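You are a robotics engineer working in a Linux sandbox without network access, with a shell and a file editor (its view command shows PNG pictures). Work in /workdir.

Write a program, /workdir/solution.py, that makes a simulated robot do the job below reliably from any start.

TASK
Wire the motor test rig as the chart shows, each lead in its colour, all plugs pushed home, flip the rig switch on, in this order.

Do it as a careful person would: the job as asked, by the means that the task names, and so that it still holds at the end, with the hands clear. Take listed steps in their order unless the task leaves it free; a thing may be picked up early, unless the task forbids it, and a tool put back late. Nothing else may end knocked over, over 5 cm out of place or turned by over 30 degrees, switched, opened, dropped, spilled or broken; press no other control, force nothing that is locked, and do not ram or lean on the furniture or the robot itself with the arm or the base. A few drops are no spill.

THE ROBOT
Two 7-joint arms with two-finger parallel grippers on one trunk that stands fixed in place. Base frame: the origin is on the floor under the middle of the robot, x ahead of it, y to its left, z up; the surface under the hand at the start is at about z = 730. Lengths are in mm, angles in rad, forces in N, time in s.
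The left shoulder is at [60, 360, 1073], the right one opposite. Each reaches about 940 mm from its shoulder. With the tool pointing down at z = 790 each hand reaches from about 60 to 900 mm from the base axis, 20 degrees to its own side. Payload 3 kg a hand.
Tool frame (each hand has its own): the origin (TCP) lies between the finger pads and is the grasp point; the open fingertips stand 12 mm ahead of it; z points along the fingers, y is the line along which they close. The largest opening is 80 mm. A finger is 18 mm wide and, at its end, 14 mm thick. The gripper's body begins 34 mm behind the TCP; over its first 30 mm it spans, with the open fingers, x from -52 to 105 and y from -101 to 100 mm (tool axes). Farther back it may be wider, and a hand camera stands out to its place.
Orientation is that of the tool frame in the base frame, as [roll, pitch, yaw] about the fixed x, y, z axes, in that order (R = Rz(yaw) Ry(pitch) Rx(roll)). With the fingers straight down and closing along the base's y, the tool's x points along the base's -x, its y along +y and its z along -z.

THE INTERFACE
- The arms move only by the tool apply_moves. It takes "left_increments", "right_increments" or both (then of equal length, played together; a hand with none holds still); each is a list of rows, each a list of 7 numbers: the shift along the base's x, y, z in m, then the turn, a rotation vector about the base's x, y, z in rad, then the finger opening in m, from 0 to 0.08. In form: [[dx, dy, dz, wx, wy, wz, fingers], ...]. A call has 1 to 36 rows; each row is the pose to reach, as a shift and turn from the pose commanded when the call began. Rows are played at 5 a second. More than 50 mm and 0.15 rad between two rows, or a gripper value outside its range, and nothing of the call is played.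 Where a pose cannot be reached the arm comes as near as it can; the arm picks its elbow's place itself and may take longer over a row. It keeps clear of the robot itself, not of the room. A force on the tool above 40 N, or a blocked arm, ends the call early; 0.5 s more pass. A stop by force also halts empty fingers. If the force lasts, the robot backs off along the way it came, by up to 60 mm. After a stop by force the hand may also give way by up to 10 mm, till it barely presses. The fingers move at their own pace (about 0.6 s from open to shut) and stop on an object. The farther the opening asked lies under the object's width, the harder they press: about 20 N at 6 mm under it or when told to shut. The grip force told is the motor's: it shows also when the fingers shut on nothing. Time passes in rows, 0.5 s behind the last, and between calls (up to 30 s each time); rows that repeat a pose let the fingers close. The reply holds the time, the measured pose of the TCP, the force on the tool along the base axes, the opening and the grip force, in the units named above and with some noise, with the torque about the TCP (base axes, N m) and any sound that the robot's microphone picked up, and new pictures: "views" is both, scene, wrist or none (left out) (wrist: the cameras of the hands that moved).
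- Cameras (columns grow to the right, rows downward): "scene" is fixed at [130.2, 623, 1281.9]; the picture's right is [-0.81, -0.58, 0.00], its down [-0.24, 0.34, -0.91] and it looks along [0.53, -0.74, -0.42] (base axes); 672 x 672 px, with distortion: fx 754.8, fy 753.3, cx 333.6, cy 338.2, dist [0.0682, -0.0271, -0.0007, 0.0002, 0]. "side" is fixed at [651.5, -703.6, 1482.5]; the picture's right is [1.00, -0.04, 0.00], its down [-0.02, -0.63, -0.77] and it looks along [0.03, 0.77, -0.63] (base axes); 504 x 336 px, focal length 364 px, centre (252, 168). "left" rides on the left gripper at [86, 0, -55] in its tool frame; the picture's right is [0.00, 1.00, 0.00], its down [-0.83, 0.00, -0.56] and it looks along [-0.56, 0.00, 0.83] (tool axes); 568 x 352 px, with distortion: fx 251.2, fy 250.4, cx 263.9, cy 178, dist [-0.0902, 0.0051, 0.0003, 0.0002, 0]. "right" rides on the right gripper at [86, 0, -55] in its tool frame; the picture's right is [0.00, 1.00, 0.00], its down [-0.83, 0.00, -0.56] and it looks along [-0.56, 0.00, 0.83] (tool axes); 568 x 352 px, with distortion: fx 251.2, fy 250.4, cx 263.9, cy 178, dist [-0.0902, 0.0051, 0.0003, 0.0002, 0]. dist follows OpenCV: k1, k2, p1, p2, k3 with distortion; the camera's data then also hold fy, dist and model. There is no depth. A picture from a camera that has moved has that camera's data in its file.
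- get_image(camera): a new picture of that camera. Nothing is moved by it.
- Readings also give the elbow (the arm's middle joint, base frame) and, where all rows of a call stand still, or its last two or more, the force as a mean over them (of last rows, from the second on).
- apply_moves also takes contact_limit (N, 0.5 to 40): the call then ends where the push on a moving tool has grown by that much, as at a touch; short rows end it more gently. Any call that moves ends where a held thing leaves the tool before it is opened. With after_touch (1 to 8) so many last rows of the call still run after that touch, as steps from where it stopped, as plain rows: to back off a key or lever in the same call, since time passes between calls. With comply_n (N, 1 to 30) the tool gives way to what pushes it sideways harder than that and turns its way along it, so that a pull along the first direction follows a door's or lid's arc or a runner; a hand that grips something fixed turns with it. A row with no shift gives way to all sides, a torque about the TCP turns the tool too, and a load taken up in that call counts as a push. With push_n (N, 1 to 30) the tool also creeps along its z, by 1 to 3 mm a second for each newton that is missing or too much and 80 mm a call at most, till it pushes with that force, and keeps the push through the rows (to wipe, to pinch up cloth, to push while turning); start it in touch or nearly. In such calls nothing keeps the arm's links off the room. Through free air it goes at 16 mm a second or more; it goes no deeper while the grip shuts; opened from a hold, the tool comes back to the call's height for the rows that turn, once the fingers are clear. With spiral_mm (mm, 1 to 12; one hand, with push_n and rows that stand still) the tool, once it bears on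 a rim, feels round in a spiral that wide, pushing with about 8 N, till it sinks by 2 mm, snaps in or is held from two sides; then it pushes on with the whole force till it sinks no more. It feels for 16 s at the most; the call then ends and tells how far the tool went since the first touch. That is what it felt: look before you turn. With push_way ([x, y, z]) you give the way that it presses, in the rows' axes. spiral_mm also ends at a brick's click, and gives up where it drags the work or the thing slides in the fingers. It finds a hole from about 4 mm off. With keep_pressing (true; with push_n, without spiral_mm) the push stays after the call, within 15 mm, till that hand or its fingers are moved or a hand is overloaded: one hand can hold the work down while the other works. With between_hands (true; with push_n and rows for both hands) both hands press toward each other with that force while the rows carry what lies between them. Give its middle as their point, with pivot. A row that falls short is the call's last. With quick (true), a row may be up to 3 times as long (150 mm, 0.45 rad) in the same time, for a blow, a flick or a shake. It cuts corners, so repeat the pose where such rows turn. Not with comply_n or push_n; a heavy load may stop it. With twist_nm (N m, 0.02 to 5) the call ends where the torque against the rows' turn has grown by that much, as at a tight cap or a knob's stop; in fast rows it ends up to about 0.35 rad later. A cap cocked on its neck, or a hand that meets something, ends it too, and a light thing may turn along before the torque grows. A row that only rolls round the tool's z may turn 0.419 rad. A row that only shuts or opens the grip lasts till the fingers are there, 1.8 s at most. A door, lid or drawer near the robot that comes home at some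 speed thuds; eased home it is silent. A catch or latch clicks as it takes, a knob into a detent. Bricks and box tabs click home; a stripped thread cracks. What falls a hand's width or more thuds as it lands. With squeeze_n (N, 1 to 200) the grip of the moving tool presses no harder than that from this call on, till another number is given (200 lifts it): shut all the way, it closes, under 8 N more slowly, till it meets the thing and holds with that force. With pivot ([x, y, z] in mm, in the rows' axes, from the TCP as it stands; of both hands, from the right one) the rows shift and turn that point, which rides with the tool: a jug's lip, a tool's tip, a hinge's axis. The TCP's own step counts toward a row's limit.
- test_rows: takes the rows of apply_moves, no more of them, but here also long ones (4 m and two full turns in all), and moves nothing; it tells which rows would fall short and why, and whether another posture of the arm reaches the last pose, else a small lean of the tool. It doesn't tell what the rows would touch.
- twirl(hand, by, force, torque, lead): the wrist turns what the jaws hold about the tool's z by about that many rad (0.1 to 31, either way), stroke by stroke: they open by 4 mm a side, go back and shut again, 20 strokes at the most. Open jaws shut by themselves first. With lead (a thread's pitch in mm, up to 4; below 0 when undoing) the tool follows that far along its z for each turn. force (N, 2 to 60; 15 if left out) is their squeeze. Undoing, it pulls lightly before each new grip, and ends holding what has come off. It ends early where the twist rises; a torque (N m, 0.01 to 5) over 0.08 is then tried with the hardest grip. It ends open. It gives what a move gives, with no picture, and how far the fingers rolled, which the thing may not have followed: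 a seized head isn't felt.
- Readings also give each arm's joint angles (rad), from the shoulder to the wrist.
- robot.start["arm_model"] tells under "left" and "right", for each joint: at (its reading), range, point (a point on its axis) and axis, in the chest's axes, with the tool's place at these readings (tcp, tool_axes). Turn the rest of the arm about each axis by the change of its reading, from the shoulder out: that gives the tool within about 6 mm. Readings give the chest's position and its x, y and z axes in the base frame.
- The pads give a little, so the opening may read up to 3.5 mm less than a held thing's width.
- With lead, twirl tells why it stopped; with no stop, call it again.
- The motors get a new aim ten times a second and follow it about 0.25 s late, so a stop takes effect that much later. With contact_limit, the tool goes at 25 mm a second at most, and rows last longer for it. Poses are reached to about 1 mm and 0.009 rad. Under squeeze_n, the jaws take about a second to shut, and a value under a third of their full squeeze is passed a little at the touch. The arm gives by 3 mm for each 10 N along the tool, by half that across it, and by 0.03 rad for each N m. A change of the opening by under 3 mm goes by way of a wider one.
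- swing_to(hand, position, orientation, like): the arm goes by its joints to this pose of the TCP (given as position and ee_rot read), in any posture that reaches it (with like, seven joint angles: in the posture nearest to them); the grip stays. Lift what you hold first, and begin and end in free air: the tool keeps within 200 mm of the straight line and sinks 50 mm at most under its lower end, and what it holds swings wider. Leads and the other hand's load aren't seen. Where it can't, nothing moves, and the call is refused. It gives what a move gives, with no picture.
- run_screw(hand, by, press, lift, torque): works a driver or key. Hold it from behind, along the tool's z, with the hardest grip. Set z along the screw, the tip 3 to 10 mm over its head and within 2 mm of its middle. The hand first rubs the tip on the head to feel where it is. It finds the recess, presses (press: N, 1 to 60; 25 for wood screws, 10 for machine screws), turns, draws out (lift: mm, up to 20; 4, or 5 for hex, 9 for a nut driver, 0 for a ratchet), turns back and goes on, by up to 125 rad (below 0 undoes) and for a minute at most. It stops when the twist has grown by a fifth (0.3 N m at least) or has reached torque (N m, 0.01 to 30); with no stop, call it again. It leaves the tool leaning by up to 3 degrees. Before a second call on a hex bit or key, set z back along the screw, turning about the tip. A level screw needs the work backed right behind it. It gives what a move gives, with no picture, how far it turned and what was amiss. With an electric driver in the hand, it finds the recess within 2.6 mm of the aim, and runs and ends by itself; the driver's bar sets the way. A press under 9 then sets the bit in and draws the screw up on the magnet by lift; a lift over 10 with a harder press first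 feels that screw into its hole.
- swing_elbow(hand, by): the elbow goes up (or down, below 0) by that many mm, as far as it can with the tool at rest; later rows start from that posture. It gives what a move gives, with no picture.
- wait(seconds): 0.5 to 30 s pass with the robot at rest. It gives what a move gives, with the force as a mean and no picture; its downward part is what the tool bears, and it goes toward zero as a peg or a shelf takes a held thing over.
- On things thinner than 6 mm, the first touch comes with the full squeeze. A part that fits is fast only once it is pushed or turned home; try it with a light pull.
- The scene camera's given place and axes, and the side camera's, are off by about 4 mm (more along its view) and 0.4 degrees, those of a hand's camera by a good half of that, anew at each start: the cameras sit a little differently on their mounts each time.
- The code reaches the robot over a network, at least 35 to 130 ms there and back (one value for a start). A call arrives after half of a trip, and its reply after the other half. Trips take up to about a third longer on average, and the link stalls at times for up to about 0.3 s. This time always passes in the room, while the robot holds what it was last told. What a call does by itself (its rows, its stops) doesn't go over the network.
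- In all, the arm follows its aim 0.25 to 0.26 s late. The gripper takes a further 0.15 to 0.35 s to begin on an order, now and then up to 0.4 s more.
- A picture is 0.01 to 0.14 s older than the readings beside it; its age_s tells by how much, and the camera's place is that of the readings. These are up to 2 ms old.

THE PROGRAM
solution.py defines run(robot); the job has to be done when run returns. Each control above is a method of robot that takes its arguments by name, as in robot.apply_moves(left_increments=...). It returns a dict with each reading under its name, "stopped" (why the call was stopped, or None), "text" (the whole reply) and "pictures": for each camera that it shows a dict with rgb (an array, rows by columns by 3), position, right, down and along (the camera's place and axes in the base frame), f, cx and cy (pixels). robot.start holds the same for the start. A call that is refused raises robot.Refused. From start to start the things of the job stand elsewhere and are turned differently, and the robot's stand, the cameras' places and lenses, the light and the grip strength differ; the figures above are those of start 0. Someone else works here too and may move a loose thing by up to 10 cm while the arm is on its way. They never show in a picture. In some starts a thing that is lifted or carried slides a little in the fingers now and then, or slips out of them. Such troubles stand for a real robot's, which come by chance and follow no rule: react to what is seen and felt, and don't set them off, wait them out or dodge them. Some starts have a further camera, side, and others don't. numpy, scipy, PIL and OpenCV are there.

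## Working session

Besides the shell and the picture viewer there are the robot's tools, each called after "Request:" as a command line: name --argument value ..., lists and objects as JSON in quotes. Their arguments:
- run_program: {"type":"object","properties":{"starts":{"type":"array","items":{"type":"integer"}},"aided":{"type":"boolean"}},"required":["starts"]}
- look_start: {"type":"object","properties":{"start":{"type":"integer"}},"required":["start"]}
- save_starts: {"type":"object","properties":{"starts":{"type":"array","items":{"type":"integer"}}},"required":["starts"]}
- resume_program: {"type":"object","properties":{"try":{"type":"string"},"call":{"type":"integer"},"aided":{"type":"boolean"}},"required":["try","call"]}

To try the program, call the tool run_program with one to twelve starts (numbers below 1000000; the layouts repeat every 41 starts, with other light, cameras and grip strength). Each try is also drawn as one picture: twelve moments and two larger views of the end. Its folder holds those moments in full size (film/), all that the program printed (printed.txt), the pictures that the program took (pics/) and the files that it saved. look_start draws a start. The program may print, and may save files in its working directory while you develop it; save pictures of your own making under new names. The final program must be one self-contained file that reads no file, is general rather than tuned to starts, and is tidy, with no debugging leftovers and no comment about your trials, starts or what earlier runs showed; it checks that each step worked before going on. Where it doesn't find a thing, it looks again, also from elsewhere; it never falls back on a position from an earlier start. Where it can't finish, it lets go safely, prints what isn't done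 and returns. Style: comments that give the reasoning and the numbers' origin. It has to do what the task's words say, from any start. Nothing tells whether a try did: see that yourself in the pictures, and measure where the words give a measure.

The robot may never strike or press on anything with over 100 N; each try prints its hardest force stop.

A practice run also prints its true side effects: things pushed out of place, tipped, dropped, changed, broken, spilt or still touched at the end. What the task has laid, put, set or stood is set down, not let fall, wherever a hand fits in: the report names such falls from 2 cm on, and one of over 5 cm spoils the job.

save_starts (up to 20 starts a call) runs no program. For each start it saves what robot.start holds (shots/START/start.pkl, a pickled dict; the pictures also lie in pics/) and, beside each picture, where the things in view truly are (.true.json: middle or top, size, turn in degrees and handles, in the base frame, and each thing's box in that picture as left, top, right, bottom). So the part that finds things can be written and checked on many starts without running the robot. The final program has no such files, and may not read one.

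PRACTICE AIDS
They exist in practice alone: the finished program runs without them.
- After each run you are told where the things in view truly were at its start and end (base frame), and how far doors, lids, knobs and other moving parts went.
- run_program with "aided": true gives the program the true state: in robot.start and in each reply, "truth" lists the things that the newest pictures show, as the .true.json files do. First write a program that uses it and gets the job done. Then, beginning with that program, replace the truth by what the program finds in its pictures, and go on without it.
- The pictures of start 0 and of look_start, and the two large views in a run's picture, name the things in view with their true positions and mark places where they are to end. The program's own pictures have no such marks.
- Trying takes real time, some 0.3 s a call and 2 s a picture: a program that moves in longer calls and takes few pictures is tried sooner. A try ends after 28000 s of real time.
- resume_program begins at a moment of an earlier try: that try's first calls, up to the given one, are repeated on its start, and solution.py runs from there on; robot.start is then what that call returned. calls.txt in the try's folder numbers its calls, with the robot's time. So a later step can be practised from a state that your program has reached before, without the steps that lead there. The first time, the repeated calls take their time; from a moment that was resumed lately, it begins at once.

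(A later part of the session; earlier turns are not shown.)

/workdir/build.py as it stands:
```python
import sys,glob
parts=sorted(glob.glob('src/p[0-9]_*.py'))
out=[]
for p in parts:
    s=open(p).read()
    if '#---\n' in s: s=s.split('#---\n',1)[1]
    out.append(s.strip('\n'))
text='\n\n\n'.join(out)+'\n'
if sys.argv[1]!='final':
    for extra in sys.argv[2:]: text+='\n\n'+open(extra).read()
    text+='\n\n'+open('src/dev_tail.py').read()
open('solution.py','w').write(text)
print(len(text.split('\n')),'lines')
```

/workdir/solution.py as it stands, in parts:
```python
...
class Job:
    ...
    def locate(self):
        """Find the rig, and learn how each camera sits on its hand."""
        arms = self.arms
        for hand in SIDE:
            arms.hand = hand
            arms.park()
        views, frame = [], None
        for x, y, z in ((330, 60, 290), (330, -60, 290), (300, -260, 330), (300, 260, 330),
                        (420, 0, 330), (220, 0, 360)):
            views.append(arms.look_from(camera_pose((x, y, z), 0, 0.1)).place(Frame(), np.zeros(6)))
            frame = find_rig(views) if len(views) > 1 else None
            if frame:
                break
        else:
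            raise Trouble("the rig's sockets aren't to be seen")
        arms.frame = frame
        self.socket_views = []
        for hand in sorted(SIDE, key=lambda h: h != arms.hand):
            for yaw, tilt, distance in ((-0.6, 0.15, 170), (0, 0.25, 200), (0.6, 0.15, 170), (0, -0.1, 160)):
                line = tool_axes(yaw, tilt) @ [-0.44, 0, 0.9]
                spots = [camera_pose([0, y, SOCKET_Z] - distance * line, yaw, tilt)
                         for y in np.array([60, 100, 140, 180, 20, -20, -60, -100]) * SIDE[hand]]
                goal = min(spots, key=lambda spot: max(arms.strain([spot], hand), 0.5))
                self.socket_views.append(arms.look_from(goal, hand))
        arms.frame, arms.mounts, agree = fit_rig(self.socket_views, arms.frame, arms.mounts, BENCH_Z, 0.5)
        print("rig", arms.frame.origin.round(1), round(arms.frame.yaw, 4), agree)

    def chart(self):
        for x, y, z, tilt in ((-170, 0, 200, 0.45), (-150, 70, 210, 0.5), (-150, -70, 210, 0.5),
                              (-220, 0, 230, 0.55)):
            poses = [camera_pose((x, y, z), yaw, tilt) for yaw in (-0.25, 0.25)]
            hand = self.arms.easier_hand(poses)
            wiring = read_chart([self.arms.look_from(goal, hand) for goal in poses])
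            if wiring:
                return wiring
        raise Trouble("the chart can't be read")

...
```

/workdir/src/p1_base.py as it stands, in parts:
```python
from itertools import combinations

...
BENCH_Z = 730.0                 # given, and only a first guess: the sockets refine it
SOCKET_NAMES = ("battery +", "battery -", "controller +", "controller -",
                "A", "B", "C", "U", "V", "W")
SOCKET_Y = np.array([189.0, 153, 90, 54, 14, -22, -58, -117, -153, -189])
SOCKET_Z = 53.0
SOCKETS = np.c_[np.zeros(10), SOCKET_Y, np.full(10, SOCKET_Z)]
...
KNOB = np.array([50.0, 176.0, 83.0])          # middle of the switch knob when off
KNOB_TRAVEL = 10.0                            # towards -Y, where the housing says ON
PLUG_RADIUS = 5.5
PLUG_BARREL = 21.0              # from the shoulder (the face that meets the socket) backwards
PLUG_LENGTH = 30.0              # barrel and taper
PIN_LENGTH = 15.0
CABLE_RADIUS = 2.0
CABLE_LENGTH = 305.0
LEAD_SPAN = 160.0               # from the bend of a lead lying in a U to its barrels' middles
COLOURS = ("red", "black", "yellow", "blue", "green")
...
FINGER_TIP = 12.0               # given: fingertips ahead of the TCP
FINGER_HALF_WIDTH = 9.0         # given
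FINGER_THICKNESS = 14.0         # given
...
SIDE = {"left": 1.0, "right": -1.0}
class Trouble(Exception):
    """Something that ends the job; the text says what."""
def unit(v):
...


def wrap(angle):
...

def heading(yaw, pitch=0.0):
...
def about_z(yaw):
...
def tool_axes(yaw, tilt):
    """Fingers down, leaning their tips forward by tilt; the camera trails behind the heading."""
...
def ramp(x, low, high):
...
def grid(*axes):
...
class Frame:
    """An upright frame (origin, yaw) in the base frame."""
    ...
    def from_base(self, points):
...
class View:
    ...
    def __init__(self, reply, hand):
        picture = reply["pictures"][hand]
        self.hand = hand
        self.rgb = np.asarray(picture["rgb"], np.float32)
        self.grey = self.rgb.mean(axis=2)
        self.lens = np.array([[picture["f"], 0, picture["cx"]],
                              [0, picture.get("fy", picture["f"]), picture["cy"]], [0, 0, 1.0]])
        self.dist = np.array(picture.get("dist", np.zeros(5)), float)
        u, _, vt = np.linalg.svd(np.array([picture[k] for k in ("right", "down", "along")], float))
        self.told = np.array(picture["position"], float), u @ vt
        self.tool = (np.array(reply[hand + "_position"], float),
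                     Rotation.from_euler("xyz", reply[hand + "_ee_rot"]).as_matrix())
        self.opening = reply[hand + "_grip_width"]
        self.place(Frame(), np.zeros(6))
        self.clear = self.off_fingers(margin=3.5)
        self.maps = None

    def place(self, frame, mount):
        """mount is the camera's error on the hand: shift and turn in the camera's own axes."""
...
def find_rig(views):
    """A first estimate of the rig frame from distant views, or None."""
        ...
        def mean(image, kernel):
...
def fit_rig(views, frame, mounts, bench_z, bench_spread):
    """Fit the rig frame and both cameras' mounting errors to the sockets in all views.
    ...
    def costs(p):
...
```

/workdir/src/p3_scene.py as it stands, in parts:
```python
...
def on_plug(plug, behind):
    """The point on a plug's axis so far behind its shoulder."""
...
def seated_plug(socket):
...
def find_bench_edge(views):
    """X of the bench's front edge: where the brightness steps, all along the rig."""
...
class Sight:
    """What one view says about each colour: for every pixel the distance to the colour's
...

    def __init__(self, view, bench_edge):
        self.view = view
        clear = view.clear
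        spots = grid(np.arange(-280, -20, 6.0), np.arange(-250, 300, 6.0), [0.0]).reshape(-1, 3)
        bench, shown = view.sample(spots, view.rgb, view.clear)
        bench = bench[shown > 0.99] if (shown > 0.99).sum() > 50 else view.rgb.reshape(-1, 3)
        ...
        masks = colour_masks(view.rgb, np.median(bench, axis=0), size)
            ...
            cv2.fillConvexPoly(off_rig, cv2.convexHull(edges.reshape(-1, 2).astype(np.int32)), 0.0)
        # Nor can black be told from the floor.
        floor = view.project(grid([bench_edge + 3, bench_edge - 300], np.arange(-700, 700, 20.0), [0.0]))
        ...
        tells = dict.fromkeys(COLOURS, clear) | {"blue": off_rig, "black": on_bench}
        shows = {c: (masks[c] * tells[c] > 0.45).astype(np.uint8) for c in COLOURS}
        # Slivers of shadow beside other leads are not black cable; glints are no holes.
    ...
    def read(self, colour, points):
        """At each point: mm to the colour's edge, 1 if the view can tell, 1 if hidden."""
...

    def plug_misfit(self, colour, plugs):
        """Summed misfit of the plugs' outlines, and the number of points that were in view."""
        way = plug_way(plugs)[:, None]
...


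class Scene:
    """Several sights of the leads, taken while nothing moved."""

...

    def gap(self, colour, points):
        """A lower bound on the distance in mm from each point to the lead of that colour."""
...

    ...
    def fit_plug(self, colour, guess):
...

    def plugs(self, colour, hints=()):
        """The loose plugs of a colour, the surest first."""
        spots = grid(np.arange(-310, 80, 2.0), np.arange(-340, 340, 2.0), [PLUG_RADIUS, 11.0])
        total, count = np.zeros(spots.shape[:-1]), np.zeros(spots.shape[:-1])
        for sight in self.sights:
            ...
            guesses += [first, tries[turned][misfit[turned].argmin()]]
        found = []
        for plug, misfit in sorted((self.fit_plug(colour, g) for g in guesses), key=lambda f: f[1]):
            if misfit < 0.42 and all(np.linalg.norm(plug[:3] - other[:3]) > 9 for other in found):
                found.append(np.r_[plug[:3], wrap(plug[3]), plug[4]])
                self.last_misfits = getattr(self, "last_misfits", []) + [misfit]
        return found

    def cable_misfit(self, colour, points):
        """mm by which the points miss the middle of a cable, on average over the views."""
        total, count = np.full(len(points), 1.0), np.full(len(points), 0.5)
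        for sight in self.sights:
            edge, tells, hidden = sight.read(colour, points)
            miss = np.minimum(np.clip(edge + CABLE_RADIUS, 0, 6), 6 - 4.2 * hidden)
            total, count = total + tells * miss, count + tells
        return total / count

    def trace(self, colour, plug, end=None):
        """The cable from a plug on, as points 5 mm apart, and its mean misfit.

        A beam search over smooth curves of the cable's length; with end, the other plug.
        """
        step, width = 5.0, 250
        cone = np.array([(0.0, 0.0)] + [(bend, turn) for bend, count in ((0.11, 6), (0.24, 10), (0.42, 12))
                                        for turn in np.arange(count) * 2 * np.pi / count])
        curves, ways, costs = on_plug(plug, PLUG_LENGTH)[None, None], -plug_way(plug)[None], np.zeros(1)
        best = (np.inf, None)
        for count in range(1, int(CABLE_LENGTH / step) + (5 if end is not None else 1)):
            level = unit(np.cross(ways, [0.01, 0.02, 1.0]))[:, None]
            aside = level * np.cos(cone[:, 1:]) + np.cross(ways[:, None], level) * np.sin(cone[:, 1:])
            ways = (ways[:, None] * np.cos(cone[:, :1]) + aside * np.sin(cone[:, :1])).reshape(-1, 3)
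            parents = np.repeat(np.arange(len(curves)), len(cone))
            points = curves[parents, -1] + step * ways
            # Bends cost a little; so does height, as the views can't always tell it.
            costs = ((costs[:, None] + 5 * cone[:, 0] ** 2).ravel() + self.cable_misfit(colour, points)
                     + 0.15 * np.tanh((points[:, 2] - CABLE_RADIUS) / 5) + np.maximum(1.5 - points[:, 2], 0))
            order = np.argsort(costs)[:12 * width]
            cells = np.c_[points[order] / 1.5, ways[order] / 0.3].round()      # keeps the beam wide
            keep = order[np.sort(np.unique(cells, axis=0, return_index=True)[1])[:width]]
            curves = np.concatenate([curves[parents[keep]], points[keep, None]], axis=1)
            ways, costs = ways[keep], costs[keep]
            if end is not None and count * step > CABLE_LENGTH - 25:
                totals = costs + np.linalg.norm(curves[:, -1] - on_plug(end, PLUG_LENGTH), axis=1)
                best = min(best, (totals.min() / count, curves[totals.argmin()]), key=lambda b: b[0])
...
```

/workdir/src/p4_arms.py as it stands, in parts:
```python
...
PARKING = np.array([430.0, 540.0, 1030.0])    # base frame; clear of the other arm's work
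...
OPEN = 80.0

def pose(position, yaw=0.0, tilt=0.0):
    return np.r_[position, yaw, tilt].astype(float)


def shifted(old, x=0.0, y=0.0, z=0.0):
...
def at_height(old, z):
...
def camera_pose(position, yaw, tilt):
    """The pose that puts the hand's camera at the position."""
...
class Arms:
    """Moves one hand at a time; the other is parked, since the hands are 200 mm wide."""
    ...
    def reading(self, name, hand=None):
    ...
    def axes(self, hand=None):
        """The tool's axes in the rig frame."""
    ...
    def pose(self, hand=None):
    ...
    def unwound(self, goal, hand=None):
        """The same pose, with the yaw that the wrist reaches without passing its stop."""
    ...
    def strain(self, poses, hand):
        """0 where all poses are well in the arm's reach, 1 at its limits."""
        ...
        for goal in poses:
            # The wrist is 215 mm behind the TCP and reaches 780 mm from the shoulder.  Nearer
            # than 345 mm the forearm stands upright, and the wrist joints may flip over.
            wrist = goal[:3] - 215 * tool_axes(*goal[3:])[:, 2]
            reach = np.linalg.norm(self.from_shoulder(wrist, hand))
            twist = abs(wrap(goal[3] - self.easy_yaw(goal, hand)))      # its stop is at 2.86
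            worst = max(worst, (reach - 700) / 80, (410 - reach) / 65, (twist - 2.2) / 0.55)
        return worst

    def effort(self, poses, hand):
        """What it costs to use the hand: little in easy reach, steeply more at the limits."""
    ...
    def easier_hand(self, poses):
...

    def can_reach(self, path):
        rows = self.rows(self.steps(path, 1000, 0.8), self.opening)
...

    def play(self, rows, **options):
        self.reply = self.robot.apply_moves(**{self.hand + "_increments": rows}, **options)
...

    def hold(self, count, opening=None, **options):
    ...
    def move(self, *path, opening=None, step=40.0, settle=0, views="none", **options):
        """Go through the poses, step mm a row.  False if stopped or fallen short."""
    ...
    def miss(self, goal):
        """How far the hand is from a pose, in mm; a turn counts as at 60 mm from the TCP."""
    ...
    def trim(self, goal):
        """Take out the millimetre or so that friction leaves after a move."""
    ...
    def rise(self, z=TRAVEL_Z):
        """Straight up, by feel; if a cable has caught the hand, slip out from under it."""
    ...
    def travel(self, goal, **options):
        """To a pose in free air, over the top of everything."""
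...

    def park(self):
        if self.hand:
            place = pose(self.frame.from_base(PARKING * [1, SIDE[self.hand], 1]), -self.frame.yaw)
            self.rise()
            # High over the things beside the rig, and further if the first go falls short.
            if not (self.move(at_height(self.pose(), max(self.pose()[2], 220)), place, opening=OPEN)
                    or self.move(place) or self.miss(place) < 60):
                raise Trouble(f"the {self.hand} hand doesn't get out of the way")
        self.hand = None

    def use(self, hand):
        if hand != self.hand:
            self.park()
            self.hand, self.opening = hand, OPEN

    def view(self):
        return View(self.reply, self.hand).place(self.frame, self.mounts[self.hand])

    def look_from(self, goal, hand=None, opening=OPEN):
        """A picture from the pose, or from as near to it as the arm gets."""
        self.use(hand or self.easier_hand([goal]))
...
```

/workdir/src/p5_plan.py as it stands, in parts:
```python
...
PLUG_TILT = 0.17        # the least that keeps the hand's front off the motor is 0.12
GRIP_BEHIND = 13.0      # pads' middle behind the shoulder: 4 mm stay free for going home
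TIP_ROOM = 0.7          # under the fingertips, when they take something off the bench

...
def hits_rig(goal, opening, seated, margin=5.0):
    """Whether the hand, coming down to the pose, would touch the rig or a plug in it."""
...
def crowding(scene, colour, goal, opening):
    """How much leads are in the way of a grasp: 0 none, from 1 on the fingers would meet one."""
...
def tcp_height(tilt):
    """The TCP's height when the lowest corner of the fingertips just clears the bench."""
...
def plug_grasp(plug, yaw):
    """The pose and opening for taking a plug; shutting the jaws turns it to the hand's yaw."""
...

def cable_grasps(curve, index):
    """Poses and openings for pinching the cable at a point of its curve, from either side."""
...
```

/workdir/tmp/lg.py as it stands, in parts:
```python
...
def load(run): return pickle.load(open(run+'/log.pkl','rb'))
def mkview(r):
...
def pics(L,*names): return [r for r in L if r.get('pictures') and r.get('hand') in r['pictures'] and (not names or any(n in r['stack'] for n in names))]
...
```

```bash
cd /workdir; python - <<'EOF'
s=open('src/p1_base.py').read()
s=s.replace("LEAD_SPAN = 160.0 ","LEAD_SPAN = 152.0 ")
open('src/p1_base.py','w').write(s)

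s=open('src/p3_scene.py').read()
s=s.replace("def __init__(self, view, bench_edge):","def __init__(self, view):")
a=s.index("        # Nor can black be told"); b=s.index("        shows = {c:")
s=s[:a]+'''        tells = {c: off_rig if c in ("blue", "black") else clear for c in COLOURS}\n'''+s[b:]
a=s.index("class Scene:"); b=s.index("    def gap(")
s=s[:a]+'''class Lead:
    """A lead as it was last seen.  Its curve begins at the first of its loose plugs."""

    def __init__(self, colour, plugs, curve):
        self.colour, self.plugs, self.curve = colour, plugs, curve
        self.ends = np.array([on_plug(plug, behind) for plug in plugs
                              for behind in range(-15, 30, 5)]).reshape(-1, 3)
        self.points = np.r_[self.ends, curve]


class Scene:
    """Several sights of the leads, taken while nothing moved."""

    def __init__(self, sights):
        self.sights = list(sights)

'''+s[b:]
s=s.replace('''    def plug_misfit(self, colour, plugs):
        """About 0.1''','''    def lying_over(self, colour, points):
        """The colours of the leads that pass over any of these points of a lead."""
        _, tells, hidden = np.stack([sight.read(colour, points) for sight in self.sights], axis=1)
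        beneath = (tells * hidden).sum(0) > 0.6 * np.maximum(tells.sum(0), 1)
        column = points[:, None] + np.outer(np.r_[4, np.arange(16, 60, 4)], [0, 0, 1])
        # The views can't tell 4 mm of height, but they show which cable hides the other.
        return {other for other in COLOURS if other != colour
                for met in [self.gap(other, column) < 0.3] if (met[:, 0] & beneath).any() or met[:, 1:].any()}

    def plug_misfit(self, colour, plugs):
        """About 0.1''')
a=s.index("    def plugs(self, colour"); b=s.index("        total, count = np.zeros(spots.shape[:-1])")
s=s[:a]+'''    def plugs(self, colour, bench_edge, hints=()):
        """[(misfit, plug)] for what looks like loose plugs of a colour, the surest first."""
        spots = grid(np.arange(bench_edge + 8, 110, 2.0), np.arange(-380, 380, 2.0), [PLUG_RADIUS, 11])
'''+s[b:]
a=s.index("        found = []\n        for plug, misfit"); b=s.index("    def cable_misfit")
s=s[:a]+'''        found = []
        for plug, misfit in sorted((self.fit_plug(colour, g) for g in guesses), key=lambda f: f[1]):
            views = sum(sight.read(colour, plug[None, :3])[1][0] for sight in self.sights)
            at_socket = np.linalg.norm(SOCKETS - on_plug(plug, 0), axis=1).min() < 20
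            if (misfit < 0.4 and views > 1 and not at_socket
                    and all(np.linalg.norm(plug[:3] - other[:3]) > 9 for _, other in found)):
                found.append((misfit, np.r_[plug[:3], wrap(plug[3]), plug[4]]))
        return found

    def lead(self, colour, bench_edge, socket=None):
        """The lead of a colour, or None; socket is the one that holds one end of it, if any."""
        if socket is None:
            pairs = combinations(self.plugs(colour, bench_edge)[:3], 2)
        else:
            # The cable also leads to a plug that doesn't lie on the bench.
            curve, _ = self.trace(colour, seated_plug(socket))
            x, y, z = way = unit(curve[-1] - curve[-4])
            hint = np.r_[curve[-1] + way * (PLUG_LENGTH - PLUG_BARREL / 2), np.arctan2(y, x), np.arcsin(z)]
            pairs = [(found, (0.15, seated_plug(socket)))
                     for found in self.plugs(colour, bench_edge, [hint])[:2]]
        best = (1.25, None)
        for (misfit, plug), (other_misfit, other) in pairs:
            if misfit + other_misfit + 0.2 < best[0]:
                curve, cable_misfit = self.trace(colour, plug, other)
                doubt = misfit + other_misfit + 0.25 * cable_misfit
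                if doubt < best[0]:
                    best = (doubt, Lead(colour, [plug, other][:2 if socket is None else 1], curve))
                    best[1].doubt = (misfit, other_misfit, cable_misfit)
        return best[1]

    def plug_gap(self, colour, socket):
        """How many mm a plug of the colour stands out of the socket, or None if there is none."""
        gaps = np.arange(-2, PIN_LENGTH, 0.25)
        tries = seated_plug(socket) + grid(-gaps, [-0.6, 0, 0.6], [0.0], [0.0], [0.0]).reshape(-1, 5)
        misfit = self.plug_misfit(colour, tries)
        self.last = misfit.min()
        return gaps[misfit.argmin() // 3] if misfit.min() < 0.42 else None

'''+s[b:]
s=s.replace('''            order = np.argsort(costs)[:12 * width]
''','''            if end is not None:
                # No curve may stray farther from its end than the rest of the cable reaches.
                left = np.linalg.norm(points - on_plug(end, PLUG_LENGTH), axis=1)
                costs += 0.3 * np.maximum(left - (CABLE_LENGTH + 20 - count * step), 0)
            order = np.argsort(costs)[:12 * width]
''')
s=s.replace("totals = costs + np.linalg.norm(curves[:, -1] - on_plug(end, PLUG_LENGTH), axis=1)","totals = costs + left[keep]")
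s=s.replace("range(1, int(CABLE_LENGTH / step) + (5 if end is not None else 1))","range(1, int(CABLE_LENGTH / step) + (4 if end is not None else 1))")
s+='''

def knob_y(view):
    """Y of the red switch knob, seen from in front of it; None if it isn't to be seen."""
    spots = KNOB + grid(np.arange(-12, 16, 0.5), np.arange(-30, 20, 0.5), [4.0])[:, :, 0]
    edge, tells, _ = Sight(view).read("red", spots)
    red = (edge < 0) & (tells > 0)
    return spots[red][:, 1].mean() if red.sum() > 300 else None
'''
open('src/p3_scene.py','w').write(s)

s=open('src/p4_arms.py').read()
s=s.replace('''            # The wrist is 215 mm behind the TCP and reaches 780 mm from the shoulder.  Nearer
            # than 345 mm the forearm stands upright, and the wrist joints may flip over.
''','''            # From arm_model: the wrist is 207 mm behind the TCP.  The elbow is straight with it
            # 800 mm from the shoulder and at its stop at 290 mm, where the wrist flips over.
''').replace("goal[:3] - 215 *","goal[:3] - 207 *")
s=s.replace("(reach - 700) / 80, (410 - reach) / 65,","(reach - 700) / 80, (380 - reach) / 62,")
a=s.index("    def can_reach"); b=s.index("    def play(")
s=s[:a]+s[b:]
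a=s.index("    def park(self)"); b=s.index("    def use(self")
s=s[:a]+'''    def park(self):
        if self.hand:
            spot = PARKING * [1, SIDE[self.hand], 1]
            self.rise()
            # First high enough for the things that stand beside the rig.
            self.move(at_height(self.pose(), max(self.pose()[2], 220)),
                      pose(self.frame.from_base(spot), -self.frame.yaw), opening=OPEN)
            if self.contorted() or np.linalg.norm(self.reading("position") - spot) > 30:
                self.reply = self.robot.swing_to(
                    hand=self.hand, position=spot.tolist(), orientation=[np.pi, 0.0, np.pi],
                    like=list(self.robot.start[self.hand + "_joint angles"]))
            if np.linalg.norm(self.reading("position") - spot) > 60:
                raise Trouble(f"the {self.hand} hand doesn't get out of the way")
        self.hand = None

    def contorted(self):
        """Whether the arm has left its elbow-up posture, in which joints 3 and 5 are near 0."""
        return np.abs(self.reading("joint angles"))[[2, 4]].max() > 1.5

'''+s[b:]
s=s.replace("        if hand != self.hand:\n            self.park()","        if hand != self.hand or self.contorted():\n            self.park()")
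open('src/p4_arms.py','w').write(s)

s=open('src/p5_plan.py').read()
a=s.index("def cable_grasps")
s=s[:a]+'''def socket_pose(socket, gap=0.0):
    """Where the hand is when the plug that it took off the bench stands gap mm from home."""
    above = tcp_height(PLUG_TILT) - PLUG_RADIUS
    behind = gap + GRIP_BEHIND + above * np.tan(PLUG_TILT)
    return pose(SOCKETS[socket] + [-behind, 0, above], 0, PLUG_TILT)


def in_jaws(points, goal, opening):
    """Which points are over or under the fingers and the gap between them."""
    x, y, _ = ((points - goal[:3]) @ about_z(goal[3])).T
    return (np.abs(x) < FINGER_HALF_WIDTH + 3) & (np.abs(y) < opening / 2 + FINGER_THICKNESS + 2)


def cable_grasps(lead, index):
    """Poses for pinching the cable at a point of its curve, with the camera on either side."""
    piece = lead.curve[index - 2:index + 3]
    # The jaws shut across the upright plane that the piece lies in.
    way = np.linalg.svd(piece[:, :2] - piece[:, :2].mean(0))[2][0]
    way *= np.sign(way @ (piece[0] - piece[-1])[:2]) or 1
    middle = (piece.mean(0) + lead.curve[index]) / 2
    goal = pose([*middle[:2], tcp_height(0) + max(middle[2] - 8, 0)], np.arctan2(way[1], way[0]))
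    # Only this piece may get between the jaws: cable above the pads would hang on them later.
    rest = np.r_[lead.ends, lead.curve[:max(index - 6, 0)], lead.curve[index + 7:]]
    if (rest[in_jaws(rest, goal, CABLE_OPENING), 2] > goal[2] - FINGER_TIP - 4).any() or (
            lead.curve[in_jaws(lead.curve, goal, CABLE_OPENING), 2] > goal[2] + 4).any():
        return []
    return [goal, goal + [0, 0, 0, np.pi, 0]]


def laid_lead(colour, x, y):
    """A lead as it comes to lie in a U with its plugs at x, y; its legs settle 74 mm apart."""
    turn = np.linspace(0, np.pi, 60)
    curve = np.c_[x - 20 - (LEAD_SPAN - 20) * np.sin(turn), y + 37 * np.tanh(3 * np.cos(turn)),
                  np.full(60, CABLE_RADIUS)]
    return Lead(colour, [np.array([x, y + side, PLUG_RADIUS, 0, 0]) for side in (37, -37)], curve)


def nearness(lead, others):
    """0 if there is room round the lead, 1 or more if it crosses another or has one at its plugs."""
    if not others:
        return 0.0
    theirs = cKDTree(np.vstack([other.points for other in others])[:, :2])
    their_ends = cKDTree(np.vstack([other.ends for other in others] + [[1e4] * 3])[:, :2])
    # A finger needs 30 mm from the middle of one plug to the middle of the next.
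    at_plugs = min(theirs.query(lead.ends[:, :2])[0].min(), their_ends.query(lead.points[:, :2])[0].min())
    return ramp(at_plugs, 48, 24) ** 2 + ramp(theirs.query(lead.curve[:, :2])[0].min(), 14, 4)


def under_loops(points):
    """How far any of the points reaches into the strip that the wired leads will hang over."""
    return np.maximum(np.minimum(points[:, 0] + LOOP_REACH, 205 - np.abs(points[:, 1])), 0).max()


def laying_path(end, length):
    """From hanging to lying: once the pins touch, the hand backs away and keeps the legs taut."""
    return [shifted(end, length * ahead, 0, length * up)
            for ahead, up in ((1.08, 1.12), (0.71, 0.85), (0.33, 0.62), (0.08, 0.3), (0, 0))]
'''
s=s.replace("TIP_ROOM = 0.7 ","CABLE_OPENING = 14.0    # 5 mm to spare on either side of a cable\nLOOP_REACH = 158.0      # how far a wired lead hangs out in front of its sockets\nTIP_ROOM = 0.7 ")
open('src/p5_plan.py','w').write(s)
EOF
cat > src/p6_job.py <<'EOF'
from p5_plan import *
#---
# --------------------------------------------------------------------------------------
# The job
# --------------------------------------------------------------------------------------
# The leads are first laid side by side, so that none is under another or ends up under a
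# wired one.  Five lanes fit between the other things on the bench.
LANES = (250.0, 125.0, 0.0, -125.0, -250.0)
LANE_X = -190.0         # the barrels, with the pins just outside the reach of wired leads
CARRY_Z = 90.0          # a carried plug passes over the wired leads
PLUG_WIDTHS, CABLE_WIDTHS = (8.5, 12.0), (1.3, 4.6)     # the pads give by up to 3.5 mm


class Job:
    def __init__(self, robot):
        self.arms = Arms(robot)
        self.socket_views = []
        self.bench_edge = None
        self.wiring = {}                # colour: its two sockets
        self.seated = set()             # sockets with a plug in them
        self.leads = {}                 # colour: Lead
        self.taken_from = None          # where what the hand holds can be put back
        self.switched_on = False

    # ---- Looking ----------------------------------------------------------------------
    def locate_rig(self):
        """Find the rig, and learn from its sockets how each camera sits on its hand."""
        arms = self.arms
        for hand in SIDE:
            arms.hand = hand
            arms.park()
        views = []
        for spot in ((330, 60, 290), (330, -60, 290), (300, -260, 330), (300, 260, 330),
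                     (420, 0, 330), (220, 0, 360)):
            views.append(arms.look_from(camera_pose(spot, 0, 0.1)).place(Frame(), np.zeros(6)))
            frame = find_rig(views) if len(views) > 1 else None
            if frame:
                break
        else:
            raise Trouble("the rig's sockets aren't to be seen")
        arms.frame = frame
        for farther in (0, 40):
            for hand in sorted(SIDE, key=lambda h: h != arms.hand):
                for yaw, tilt, distance in ((-0.6, 0.15, 170), (0, 0.25, 200), (0.6, 0.15, 170),
                                            (0, -0.1, 160)):
                    # The sockets are to appear just below the fingers, as central as can be reached.
                    back = (distance + farther) * tool_axes(yaw, tilt) @ [-0.44, 0, 0.9]
                    goals = [camera_pose([0, y * SIDE[hand], SOCKET_Z] - back, yaw, tilt)
                             for y in (60, 100, 140, 180, 20, -20, -60, -100)]
                    goal = min(goals, key=lambda g: max(arms.strain([g], hand), 0.5))
                    self.socket_views.append(arms.look_from(goal, hand))
            arms.frame, arms.mounts, agree = fit_rig(self.socket_views, arms.frame, arms.mounts,
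                                                     BENCH_Z, 1.5)
            if min(agree.values()) >= 12:
                return
        raise Trouble("the rig's sockets can't be measured")

    def read_chart(self):
        for x, y, z, tilt in ((-170, 0, 200, 0.45), (-150, 70, 210, 0.5), (-150, -70, 210, 0.5),
                              (-220, 0, 230, 0.55)):
            # The fingers hide a part of the chart, so the camera is turned on the spot.
            goals = [camera_pose((x, y, z), yaw, tilt) for yaw in (-0.25, 0.25)]
            hand = self.arms.easier_hand(goals)
            self.wiring = read_chart([self.arms.look_from(goal, hand) for goal in goals])
            if self.wiring:
                return
        raise Trouble("the chart can't be read")

    def look_down(self, spots, height=235.0):
        """Views straight down from over the spots; at this height a pixel is under 1 mm."""
        goals = [camera_pose((x, y, height), 0, -0.35) for x, y in spots]
        if self.arms.hand == "right":
            goals.reverse()
        return [self.arms.look_from(goal) for goal in goals]

    def look_over_bench(self, shift=0.0):
        """A zigzag of views, so that every point is seen from three places not in line."""
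        return self.look_down([(-120 - 120 * (n % 2) + shift, y)
                               for n, y in enumerate(np.linspace(285, -285, 7) + shift / 2)])

    def free_sockets(self, colour):
        return [socket for socket in self.wiring[colour] if socket not in self.seated]

    def note(self, scene, colour):
        """Find the lead in the scene and remember it; None if it isn't there."""
        socket = next((s for s in self.wiring[colour] if s in self.seated), None)
        lead = scene.lead(colour, self.bench_edge, socket)
        if lead:
            self.leads[colour] = lead
        print("  note", colour, lead and (np.round(lead.doubt, 2), [p[:4].round(1).tolist() for p in lead.plugs]))  #dev
        return lead

    def survey(self, views=None):
        """Find all leads that aren't wired yet; look again from other places if one is missing."""
        views = views or self.look_over_bench()
        for shift in (45.0, -40.0, None):
            scene = Scene(map(Sight, views))
            missing = [c for c in COLOURS if self.free_sockets(c) and not self.note(scene, c)]
            if not missing or shift is None:
                return scene, missing
            views = self.look_over_bench(shift) + self.look_down([(-40, 310), (-60, 260)])

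    def find(self, colour, whole):
        """A fresh look at a lead, or just at its loose plugs: (lead, scene)."""
        if colour in self.leads:
            last = self.leads[colour]
            x, y, _ = last.points.mean(0) - [25, 0, 0] if whole else last.ends.mean(0) - [30, 0, 0]
            x, y = min(x, -70), np.clip(y, -290, 290)
            scene = Scene(map(Sight, self.look_down([(x + 10, y + 75), (x - 70, y), (x + 10, y - 75)])))
            if self.note(scene, colour):
                return self.leads[colour], scene
        scene, missing = self.survey()
        return None if colour in missing else self.leads[colour], scene

    def measure_bench(self):
        """Find the bench's edge, feel its height where it is bare, and find the leads on it."""
        arms = self.arms
        views = self.look_over_bench()
        self.bench_edge = find_bench_edge(views)
        scene = Scene(map(Sight, views))
        spots = grid(np.arange(self.bench_edge + 30, -100, 10), np.arange(-200, 200, 10), [2.0])
        spots = spots.reshape(-1, 3)
        room = np.min([scene.gap(colour, spots) for colour in COLOURS], axis=0)
        for _ in range(3):
            spot = spots[room.argmax()]
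            room[np.linalg.norm(spots - spot, axis=1) < 40] = 0
            goal = pose(spot + [0, 0, FINGER_TIP + 3])
            arms.use(arms.easier_hand([goal]))
            if (arms.travel(at_height(goal, CARRY_Z), opening=0) and arms.move(goal, contact_limit=5)
                    and not arms.move(shifted(goal, z=-12), step=1, contact_limit=3)):
                z = arms.reading("position")[2] - FINGER_TIP
                print("bench", z, arms.frame.origin)  #dev
                # Fingers that stopped on a cable would be 4 mm too high.
                if z < arms.frame.origin[2] + 3:
                    arms.frame, arms.mounts, _ = fit_rig(self.socket_views, arms.frame, arms.mounts, z, 0.1)
                    self.survey([view.place(arms.frame, arms.mounts[view.hand]) for view in views])
                    return
        raise Trouble("the bench can't be felt")

    # ---- Taking and letting go --------------------------------------------------------
    def holds(self, widths):
        return widths[0] < self.arms.reading("grip_width") < widths[1]

    def take(self, goal, opening, widths):
        """Come down by feel and shut the jaws; True if they hold a thing of the right width."""
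        arms = self.arms
        near = shifted(goal, z=12)
        if arms.move(near, opening=opening, contact_limit=6):
            arms.trim(near)
            arms.move(goal, step=3, contact_limit=4, settle=1)
            if not arms.reply["stopped"] and arms.pose()[2] > goal[2] + 0.5:
                arms.move(goal, step=1, contact_limit=4, settle=1)
        print("  take", (arms.pose() - arms.unwound(goal)).round(1), end=" ")  #dev
        # A finger that stands on a cable is 3 mm short of its place.
        if arms.miss(goal) < 4 and arms.pose()[2] < goal[2] + 2.2:
            arms.hold(3, opening=0, squeeze_n=200)
            print(arms.reading("grip_width"))  #dev
            if self.holds(widths):
                self.taken_from = arms.pose()
                return True
            self.let_go()
        print("FAILED")  #dev
        arms.rise()
        return False

    def let_go(self):
        """Open just enough: wider, the fingers could wedge on something beside them."""
        self.arms.hold(3, opening=self.arms.reading("grip_width") + 8)
        self.taken_from = None

    def put_back(self):
        """Set down what the hand holds, where it was taken from."""
        arms = self.arms
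        if self.taken_from is not None and arms.reading("grip_width") > CABLE_WIDTHS[0]:
            if arms.pose()[0] > -50 and arms.pose()[2] > 40:
                arms.move(shifted(arms.pose(), x=-30), contact_limit=15)        # off the sockets
            height = max(arms.pose()[2], CARRY_Z)
            if np.linalg.norm((arms.pose() - self.taken_from)[:2]) > 10:
                arms.move(at_height(arms.pose(), height), at_height(self.taken_from, height),
                          contact_limit=10)
            arms.move(shifted(self.taken_from, z=2), contact_limit=5)
        self.let_go()
        arms.rise()

    # ---- Moving a lead by its cable ---------------------------------------------------
    def others(self, colour, leaving_out=()):
        return [lead for other, lead in self.leads.items()
                if other != colour and other not in leaving_out and self.free_sockets(other)]

    def cable_holds(self, lead, scene, costs):
        """(cost, index, pose) for the places where the cable can be pinched, of {index: cost}."""
        holds = []
        for index, cost in costs.items():
            cost += 0.3 * max(scene.cable_misfit(lead.colour, lead.curve[index, None])[0] - 1, 0)
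            holds += [(cost + crowding(scene, lead.colour, goal, CABLE_OPENING), index, goal)
                      for goal in cable_grasps(lead, index)
                      if not hits_rig(goal, CABLE_OPENING, self.seated)]
        return sorted(holds, key=lambda hold: hold[0])[:10]

    def plan_whole(self, lead, scene, lane, unmoved):
        """Ways to lift a loose lead by its bend and lay it in a free place near the lane."""
        arms, count = self.arms, len(lead.curve)
        places = []
        for x in LANE_X + np.array([0, 15, 30, 55, 80, 105]):
            for y in np.arange(LANES[-1] - 5, LANES[0] + 6, 15):
                laid = laid_lead(lead.colour, x, y)
                places.append((0.002 * (x - LANE_X) + 0.012 * min(abs(y - lane), 20 + 0.4 * abs(y - lane))
                               + 0.03 * under_loops(laid.ends)
                               + nearness(laid, self.others(lead.colour, unmoved))
                               + 0.1 * nearness(laid, self.others(lead.colour)), x, y))
        # The bend is in the middle of the cable; held elsewhere, the lead comes to lie askew.
        middle = (count - 1) / 2
        holds = self.cable_holds(lead, scene, {n: 0.07 * abs(n - middle) for n in range(4, count - 4)
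                                               if abs(n - middle) < 8 or n % 2})
        for (place_cost, x, y), hand, yaw in product(sorted(places)[:40], SIDE, (np.pi / 2, -np.pi / 2)):
            for hold_cost, index, grasp in holds:
                longer = 5 * abs(index - middle)
                end = pose([x - LEAD_SPAN, y, tcp_height(0) + 2], yaw)
                path = laying_path(end, LEAD_SPAN + 30 + longer)
                # Leaning the hand draws its wrist in, where the arm would be stretched.
                lean = min((0.0, 0.3, -0.3), key=lambda tilt: max(
                    arms.strain([path[0] + [0, 0, 0, 0, tilt]], hand), 0.6))
                path = [p + [0, 0, 0, 0, lean * part] for p, part in zip(path, (1, 0.8, 0.5, 0.2, 0))]
                turn = abs(arms.unwound(grasp, hand)[3] - arms.unwound(end, hand)[3])
                lifted = at_height(grasp, path[0][2] + 25)
                yield (place_cost + hold_cost + 0.04 * turn + arms.effort([grasp, path[0], end], hand),
                       hand, index, grasp, [lifted, shifted(path[0], z=25)], path,
                       laid_lead(lead.colour, x, y))

    def plan_half(self, lead, scene):
        """Ways to bring the loose end of a half-wired lead out into the open, pointing sideways."""
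        arms = self.arms
        socket = next(s for s in self.wiring[lead.colour] if s in self.seated)
        holds = self.cable_holds(lead, scene, {n: 0.04 * abs(n - 6) for n in range(3, 26)})
        for side, aside, x in product((1, -1), (110, 150, 190), (-175, -205)):
            plug = np.array([x, SOCKET_Y[socket] + side * aside, PLUG_RADIUS, side * np.pi / 2, 0])
            laid = Lead(lead.colour, [plug], on_plug(plug, PLUG_LENGTH + np.arange(0.0, 60, 5)[:, None]))
            place_cost = nearness(laid, self.others(lead.colour)) + ramp(abs(plug[1]), 270, 300) * 3
            for (hold_cost, index, grasp), hand in product(holds, SIDE):
                spot = on_plug(plug, PLUG_LENGTH + 5 * index)
                if np.linalg.norm(spot - lead.curve[-1]) > CABLE_LENGTH - 5 * index - 25:
                    continue
                backwards = heading(grasp[3]) @ (lead.curve[index - 2] - lead.curve[index + 2]) < 0
                end = pose([*spot[:2], tcp_height(0) + 3], plug[3] + np.pi * backwards)
                turn = abs(arms.unwound(grasp, hand)[3] - arms.unwound(end, hand)[3])
                high = CARRY_Z + 2 * index
                path = [shifted(end, 0, side * 2 * index, high - end[2]), shifted(end, z=50), end]
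                yield (place_cost + hold_cost + 0.15 * turn + arms.effort([grasp, end], hand),
                       hand, index, grasp, [at_height(grasp, high)], path, laid)

    def move_lead(self, colour, lane, unmoved=()):
        """Pinch a lead's cable and lay the lead where its plugs can be taken."""
        arms = self.arms
        lead, scene = self.find(colour, whole=True)
        if not lead:
            return False
        plans = (self.plan_whole(lead, scene, lane, unmoved) if len(lead.plugs) == 2
                 else self.plan_half(lead, scene))
        plan = min(plans, key=lambda p: p[0], default=None)
        if not plan:
            return False
        cost, hand, index, grasp, lift, path, laid = plan
        print(arms.reply["t"], "move", colour, hand, round(cost, 2), index, grasp.round(1), path[-1].round(1))  #dev
        # Someone may have moved it meanwhile.
        closer = Scene([Sight(arms.look_from(at_height(grasp, grasp[2] + CARRY_Z), hand, CABLE_OPENING))])
        if closer.cable_misfit(colour, lead.curve[index - 1:index + 2]).mean() > 3.5:
            print("  not there")  #dev
            return False
        if not self.take(grasp, CABLE_OPENING, CABLE_WIDTHS):
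            return False
        # Slowly, so that whatever lies on the lead slides off it while it is still low.
        if not (arms.move(lift[0], contact_limit=8) and self.holds(CABLE_WIDTHS)
                and arms.move(*lift[1:], path[0], step=22, settle=2) and self.holds(CABLE_WIDTHS)):
            print("  LOST", arms.reply["stopped"], arms.reading("grip_width"))  #dev
            self.put_back()
            return False
        # A hard pinch flattens the bend and spreads the legs.
        arms.move(*path[1:-1], step=15, squeeze_n=3)
        arms.move(path[-1], contact_limit=8)
        self.let_go()
        arms.hold(2, opening=18, squeeze_n=200)
        arms.rise()
        self.leads[colour] = laid
        return True

    def lies_well(self, colour):
        """Whether the lead can be wired from where it is, and is in no other lead's way."""
        lead = self.leads[colour]
        return (all(abs(plug[3]) < 0.8 and self.bench_edge + 40 < plug[0] < -70 and abs(plug[1]) < 305
                    for plug in lead.plugs)
                and under_loops(lead.points) < 18 and nearness(lead, self.others(colour)) < 0.6)

    def lay_out(self):
        """Lay the leads side by side in the order in which they lie, the top ones first."""
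        order = sorted(self.leads, key=lambda colour: -self.leads[colour].points[:, 1].mean())
        lanes = dict(zip(order, LANES))
        for tolerance in (20, 60, 1000):
            todo = [c for c in order if not self.lies_well(c)
                    or abs(self.leads[c].ends[:, 1].mean() - lanes[c]) > tolerance]
            if not todo:
                return

            def hindrance(colour):
                waiting = [self.leads[c] for c in todo if c != colour]
                return (len(self.leads[colour].beneath & set(todo)) - 0.001 * abs(lanes[colour])
                        + 0.6 * nearness(laid_lead(colour, LANE_X, lanes[colour]), waiting))
            while todo:
                colour = min(todo, key=hindrance)
                todo.remove(colour)
                if not self.move_lead(colour, lanes[colour], todo):
                    self.move_lead(colour, lanes[colour], todo)
            self.survey()

    # ---- Plugging in ------------------------------------------------------------------
    def plan_plug(self, lead, scene):
        """(cost, hand, plug, askew, socket) for the ways to take a plug of the lead to a socket."""
        sockets = self.free_sockets(lead.colour)
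        for number, plug in enumerate(lead.plugs):
            curve = lead.curve[::-1] if number else lead.curve
            # Whatever passes over the plug's end of the lead would twist it in the fingers.
            end = np.r_[on_plug(plug, np.arange(-10.0, 30, 3)[:, None]), curve[:8]]
            crossing = cKDTree(end[:, :2]).query(curve[16:, :2])[0] < 5
            caught = bool(scene.lying_over(lead.colour, end)) or (curve[16:][crossing, 2] > 9).any()
            for askew in (0, 0.15, -0.15, 0.3, -0.3, 0.45, -0.45):
                grasp, opening = plug_grasp(plug, plug[3] + askew)
                if hits_rig(grasp, opening, self.seated) or plug[2] > 45:
                    continue
                cost = (crowding(scene, lead.colour, grasp, opening) + 0.6 * abs(askew) + 0.6 * caught
                        + 2 * max(abs(plug[4]) - 0.2, 0))
                for socket, hand in product(sockets, SIDE):
                    yield (cost + self.arms.effort([grasp, socket_pose(socket)], hand),
                           self.order_cost(lead, number, socket, sockets), hand, plug, askew, socket)

    @staticmethod
    def order_cost(lead, number, socket, sockets):
        """The other plug swings round on the spot if the first is taken well away from it."""
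        if len(lead.plugs) == 1:
            return 0.0
        other = lead.plugs[1 - number]
        side = np.sign(lead.plugs[number][1] - other[1])
        crossed = side * (SOCKET_Y[socket] - SOCKET_Y[sockets].mean()) < 0
        return 0.3 * crossed + ramp(side * (SOCKET_Y[socket] - other[1]), 125, -60)

    def push_home(self, socket):
        """Push the held plug into the socket in front of it.  The spring takes about 9 N."""
        arms = self.arms
        arms.hold(10, push_n=16, push_way=arms.frame.axes[:, 0].tolist(), spiral_mm=4)
        print("  push", arms.reply.get("heard"), (arms.pose() - socket_pose(socket)).round(1), arms.reading("grip_width"))  #dev
        return "snap" in str(arms.reply.get("heard"))

    def leave_socket(self):
        self.let_go()
        self.arms.move(shifted(self.arms.pose(), -4, 0, 35), contact_limit=8)

    def plug_in(self, colour, daring):
        """Wire one end of a lead.  None if no plug of it costs less than daring to take."""
        arms = self.arms
        lead, scene = self.find(colour, whole=False)
        plans = [plan for plan in self.plan_plug(lead, scene) if plan[0] < daring] if lead else []
        if not plans:
            print("  no plan", colour, sorted(round(p[0], 2) for p in self.plan_plug(lead, scene))[:2] if lead else None)  #dev
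            return None
        cost, order, hand, plug, askew, socket = min(plans, key=lambda plan: plan[0] + plan[1])
        print(arms.reply["t"], "wire", colour, socket, hand, round(cost, 2), round(order, 2), askew)  #dev
        grasp, opening = plug_grasp(plug, plug[3] + askew)
        closer = Sight(arms.look_from(shifted(grasp, z=CARRY_Z), hand, opening))
        seen, _ = Scene(scene.sights + [closer] * 2).fit_plug(colour, plug)
        # Someone may have moved it meanwhile.
        if Scene([closer] * 3).plug_misfit(colour, seen[None])[0] > 0.5:
            print("  not there", Scene([closer] * 3).plug_misfit(colour, seen[None]))  #dev
            return False
        if not self.take(*plug_grasp(seen, seen[3] + askew), PLUG_WIDTHS):
            return False
        # The plug keeps the place in the hand that it had on the bench.
        offset = (arms.pose()[:3] - on_plug(seen, GRIP_BEHIND)) @ about_z(arms.pose()[3]) * [1, 0, 1]
        front = pose(SOCKETS[socket] + offset - [GRIP_BEHIND + PIN_LENGTH + 6, 0, 0], 0, PLUG_TILT)
        if not (arms.move(at_height(arms.pose(), CARRY_Z), contact_limit=8)
                and self.holds(PLUG_WIDTHS)
                and arms.move(at_height(shifted(front, x=-15), CARRY_Z), step=15)
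                and self.holds(PLUG_WIDTHS) and arms.move(front, contact_limit=6)):
            print("  LOST", arms.reply["stopped"], arms.reading("grip_width"))  #dev
            self.put_back()
            return False
        arms.trim(front)
        arms.hold(1, views="wrist")  #dev
        if not (self.holds(PLUG_WIDTHS) and self.push_home(socket)):
            self.put_back()
            return False
        self.leave_socket()
        self.seated.add(socket)
        rest = [other for other in lead.plugs if other is not plug]
        self.leads[colour] = Lead(colour, rest, lead.curve)
        return True

    def wire(self):
        """Wire lead by lead, first those whose way to their sockets passes over no others."""
        setbacks = dict.fromkeys(COLOURS, 0)

        def turn(colour):
            lead, sockets = self.leads.get(colour), self.free_sockets(colour)
            way = abs(lead.ends[:, 1].mean() - SOCKET_Y[sockets].mean()) if lead else 1e3
            return setbacks[colour] // 4, len(sockets), way
        while True:
            waiting = [c for c in COLOURS if self.free_sockets(c) and setbacks[c] < 9]
            if not waiting:
                return
            colour = min(waiting, key=turn)
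            done = self.plug_in(colour, daring=1.0 + 0.2 * setbacks[colour])
            if not done:
                setbacks[colour] += 1
                # Twice the same mishap is no chance: the lead has to lie differently.
                if done is None or setbacks[colour] % 2 == 0:
                    self.move_lead(colour, SOCKET_Y[list(self.wiring[colour])].mean())

    def plug_gaps(self):
        """{socket: mm that its plug stands out, None if it has none}, seen from straight above."""
        goals = [camera_pose((-30, y, 225), np.pi, -0.3) for y in (150, 50, -50, -150)]
        scene = Scene(Sight(self.arms.look_from(goal))
                      for goal in (goals[::-1] if self.arms.hand == "right" else goals))
        return {socket: scene.plug_gap(colour, socket)
                for colour, sockets in self.wiring.items() for socket in sockets}

    def check_plugs(self):
        """True if all ten plugs are home.  Those that stand out are pushed again."""
        arms = self.arms
        gaps = self.plug_gaps()
        print("gaps", gaps)  #dev
        self.seated = {socket for socket, gap in gaps.items() if gap is not None}
        loose = [socket for socket in self.seated if gaps[socket] > 1.8]
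        for socket in loose:
            goal = socket_pose(socket, gaps[socket])
            arms.use(arms.easier_hand([goal]))
            if arms.travel(shifted(goal, z=45), opening=20) and self.take(goal, 20, PLUG_WIDTHS):
                self.push_home(socket)
                self.leave_socket()
        return len(self.seated) == len(SOCKETS) and not loose

    # ---- The switch -------------------------------------------------------------------
    def find_knob(self):
        for x, z in ((-95, 205), (-120, 230), (-70, 230)):
            y = knob_y(self.arms.look_from(camera_pose((x, KNOB[1] - KNOB_TRAVEL / 2, z), 0, 0.2)))
            print("knob", y)  #dev
            if y is not None:
                return y
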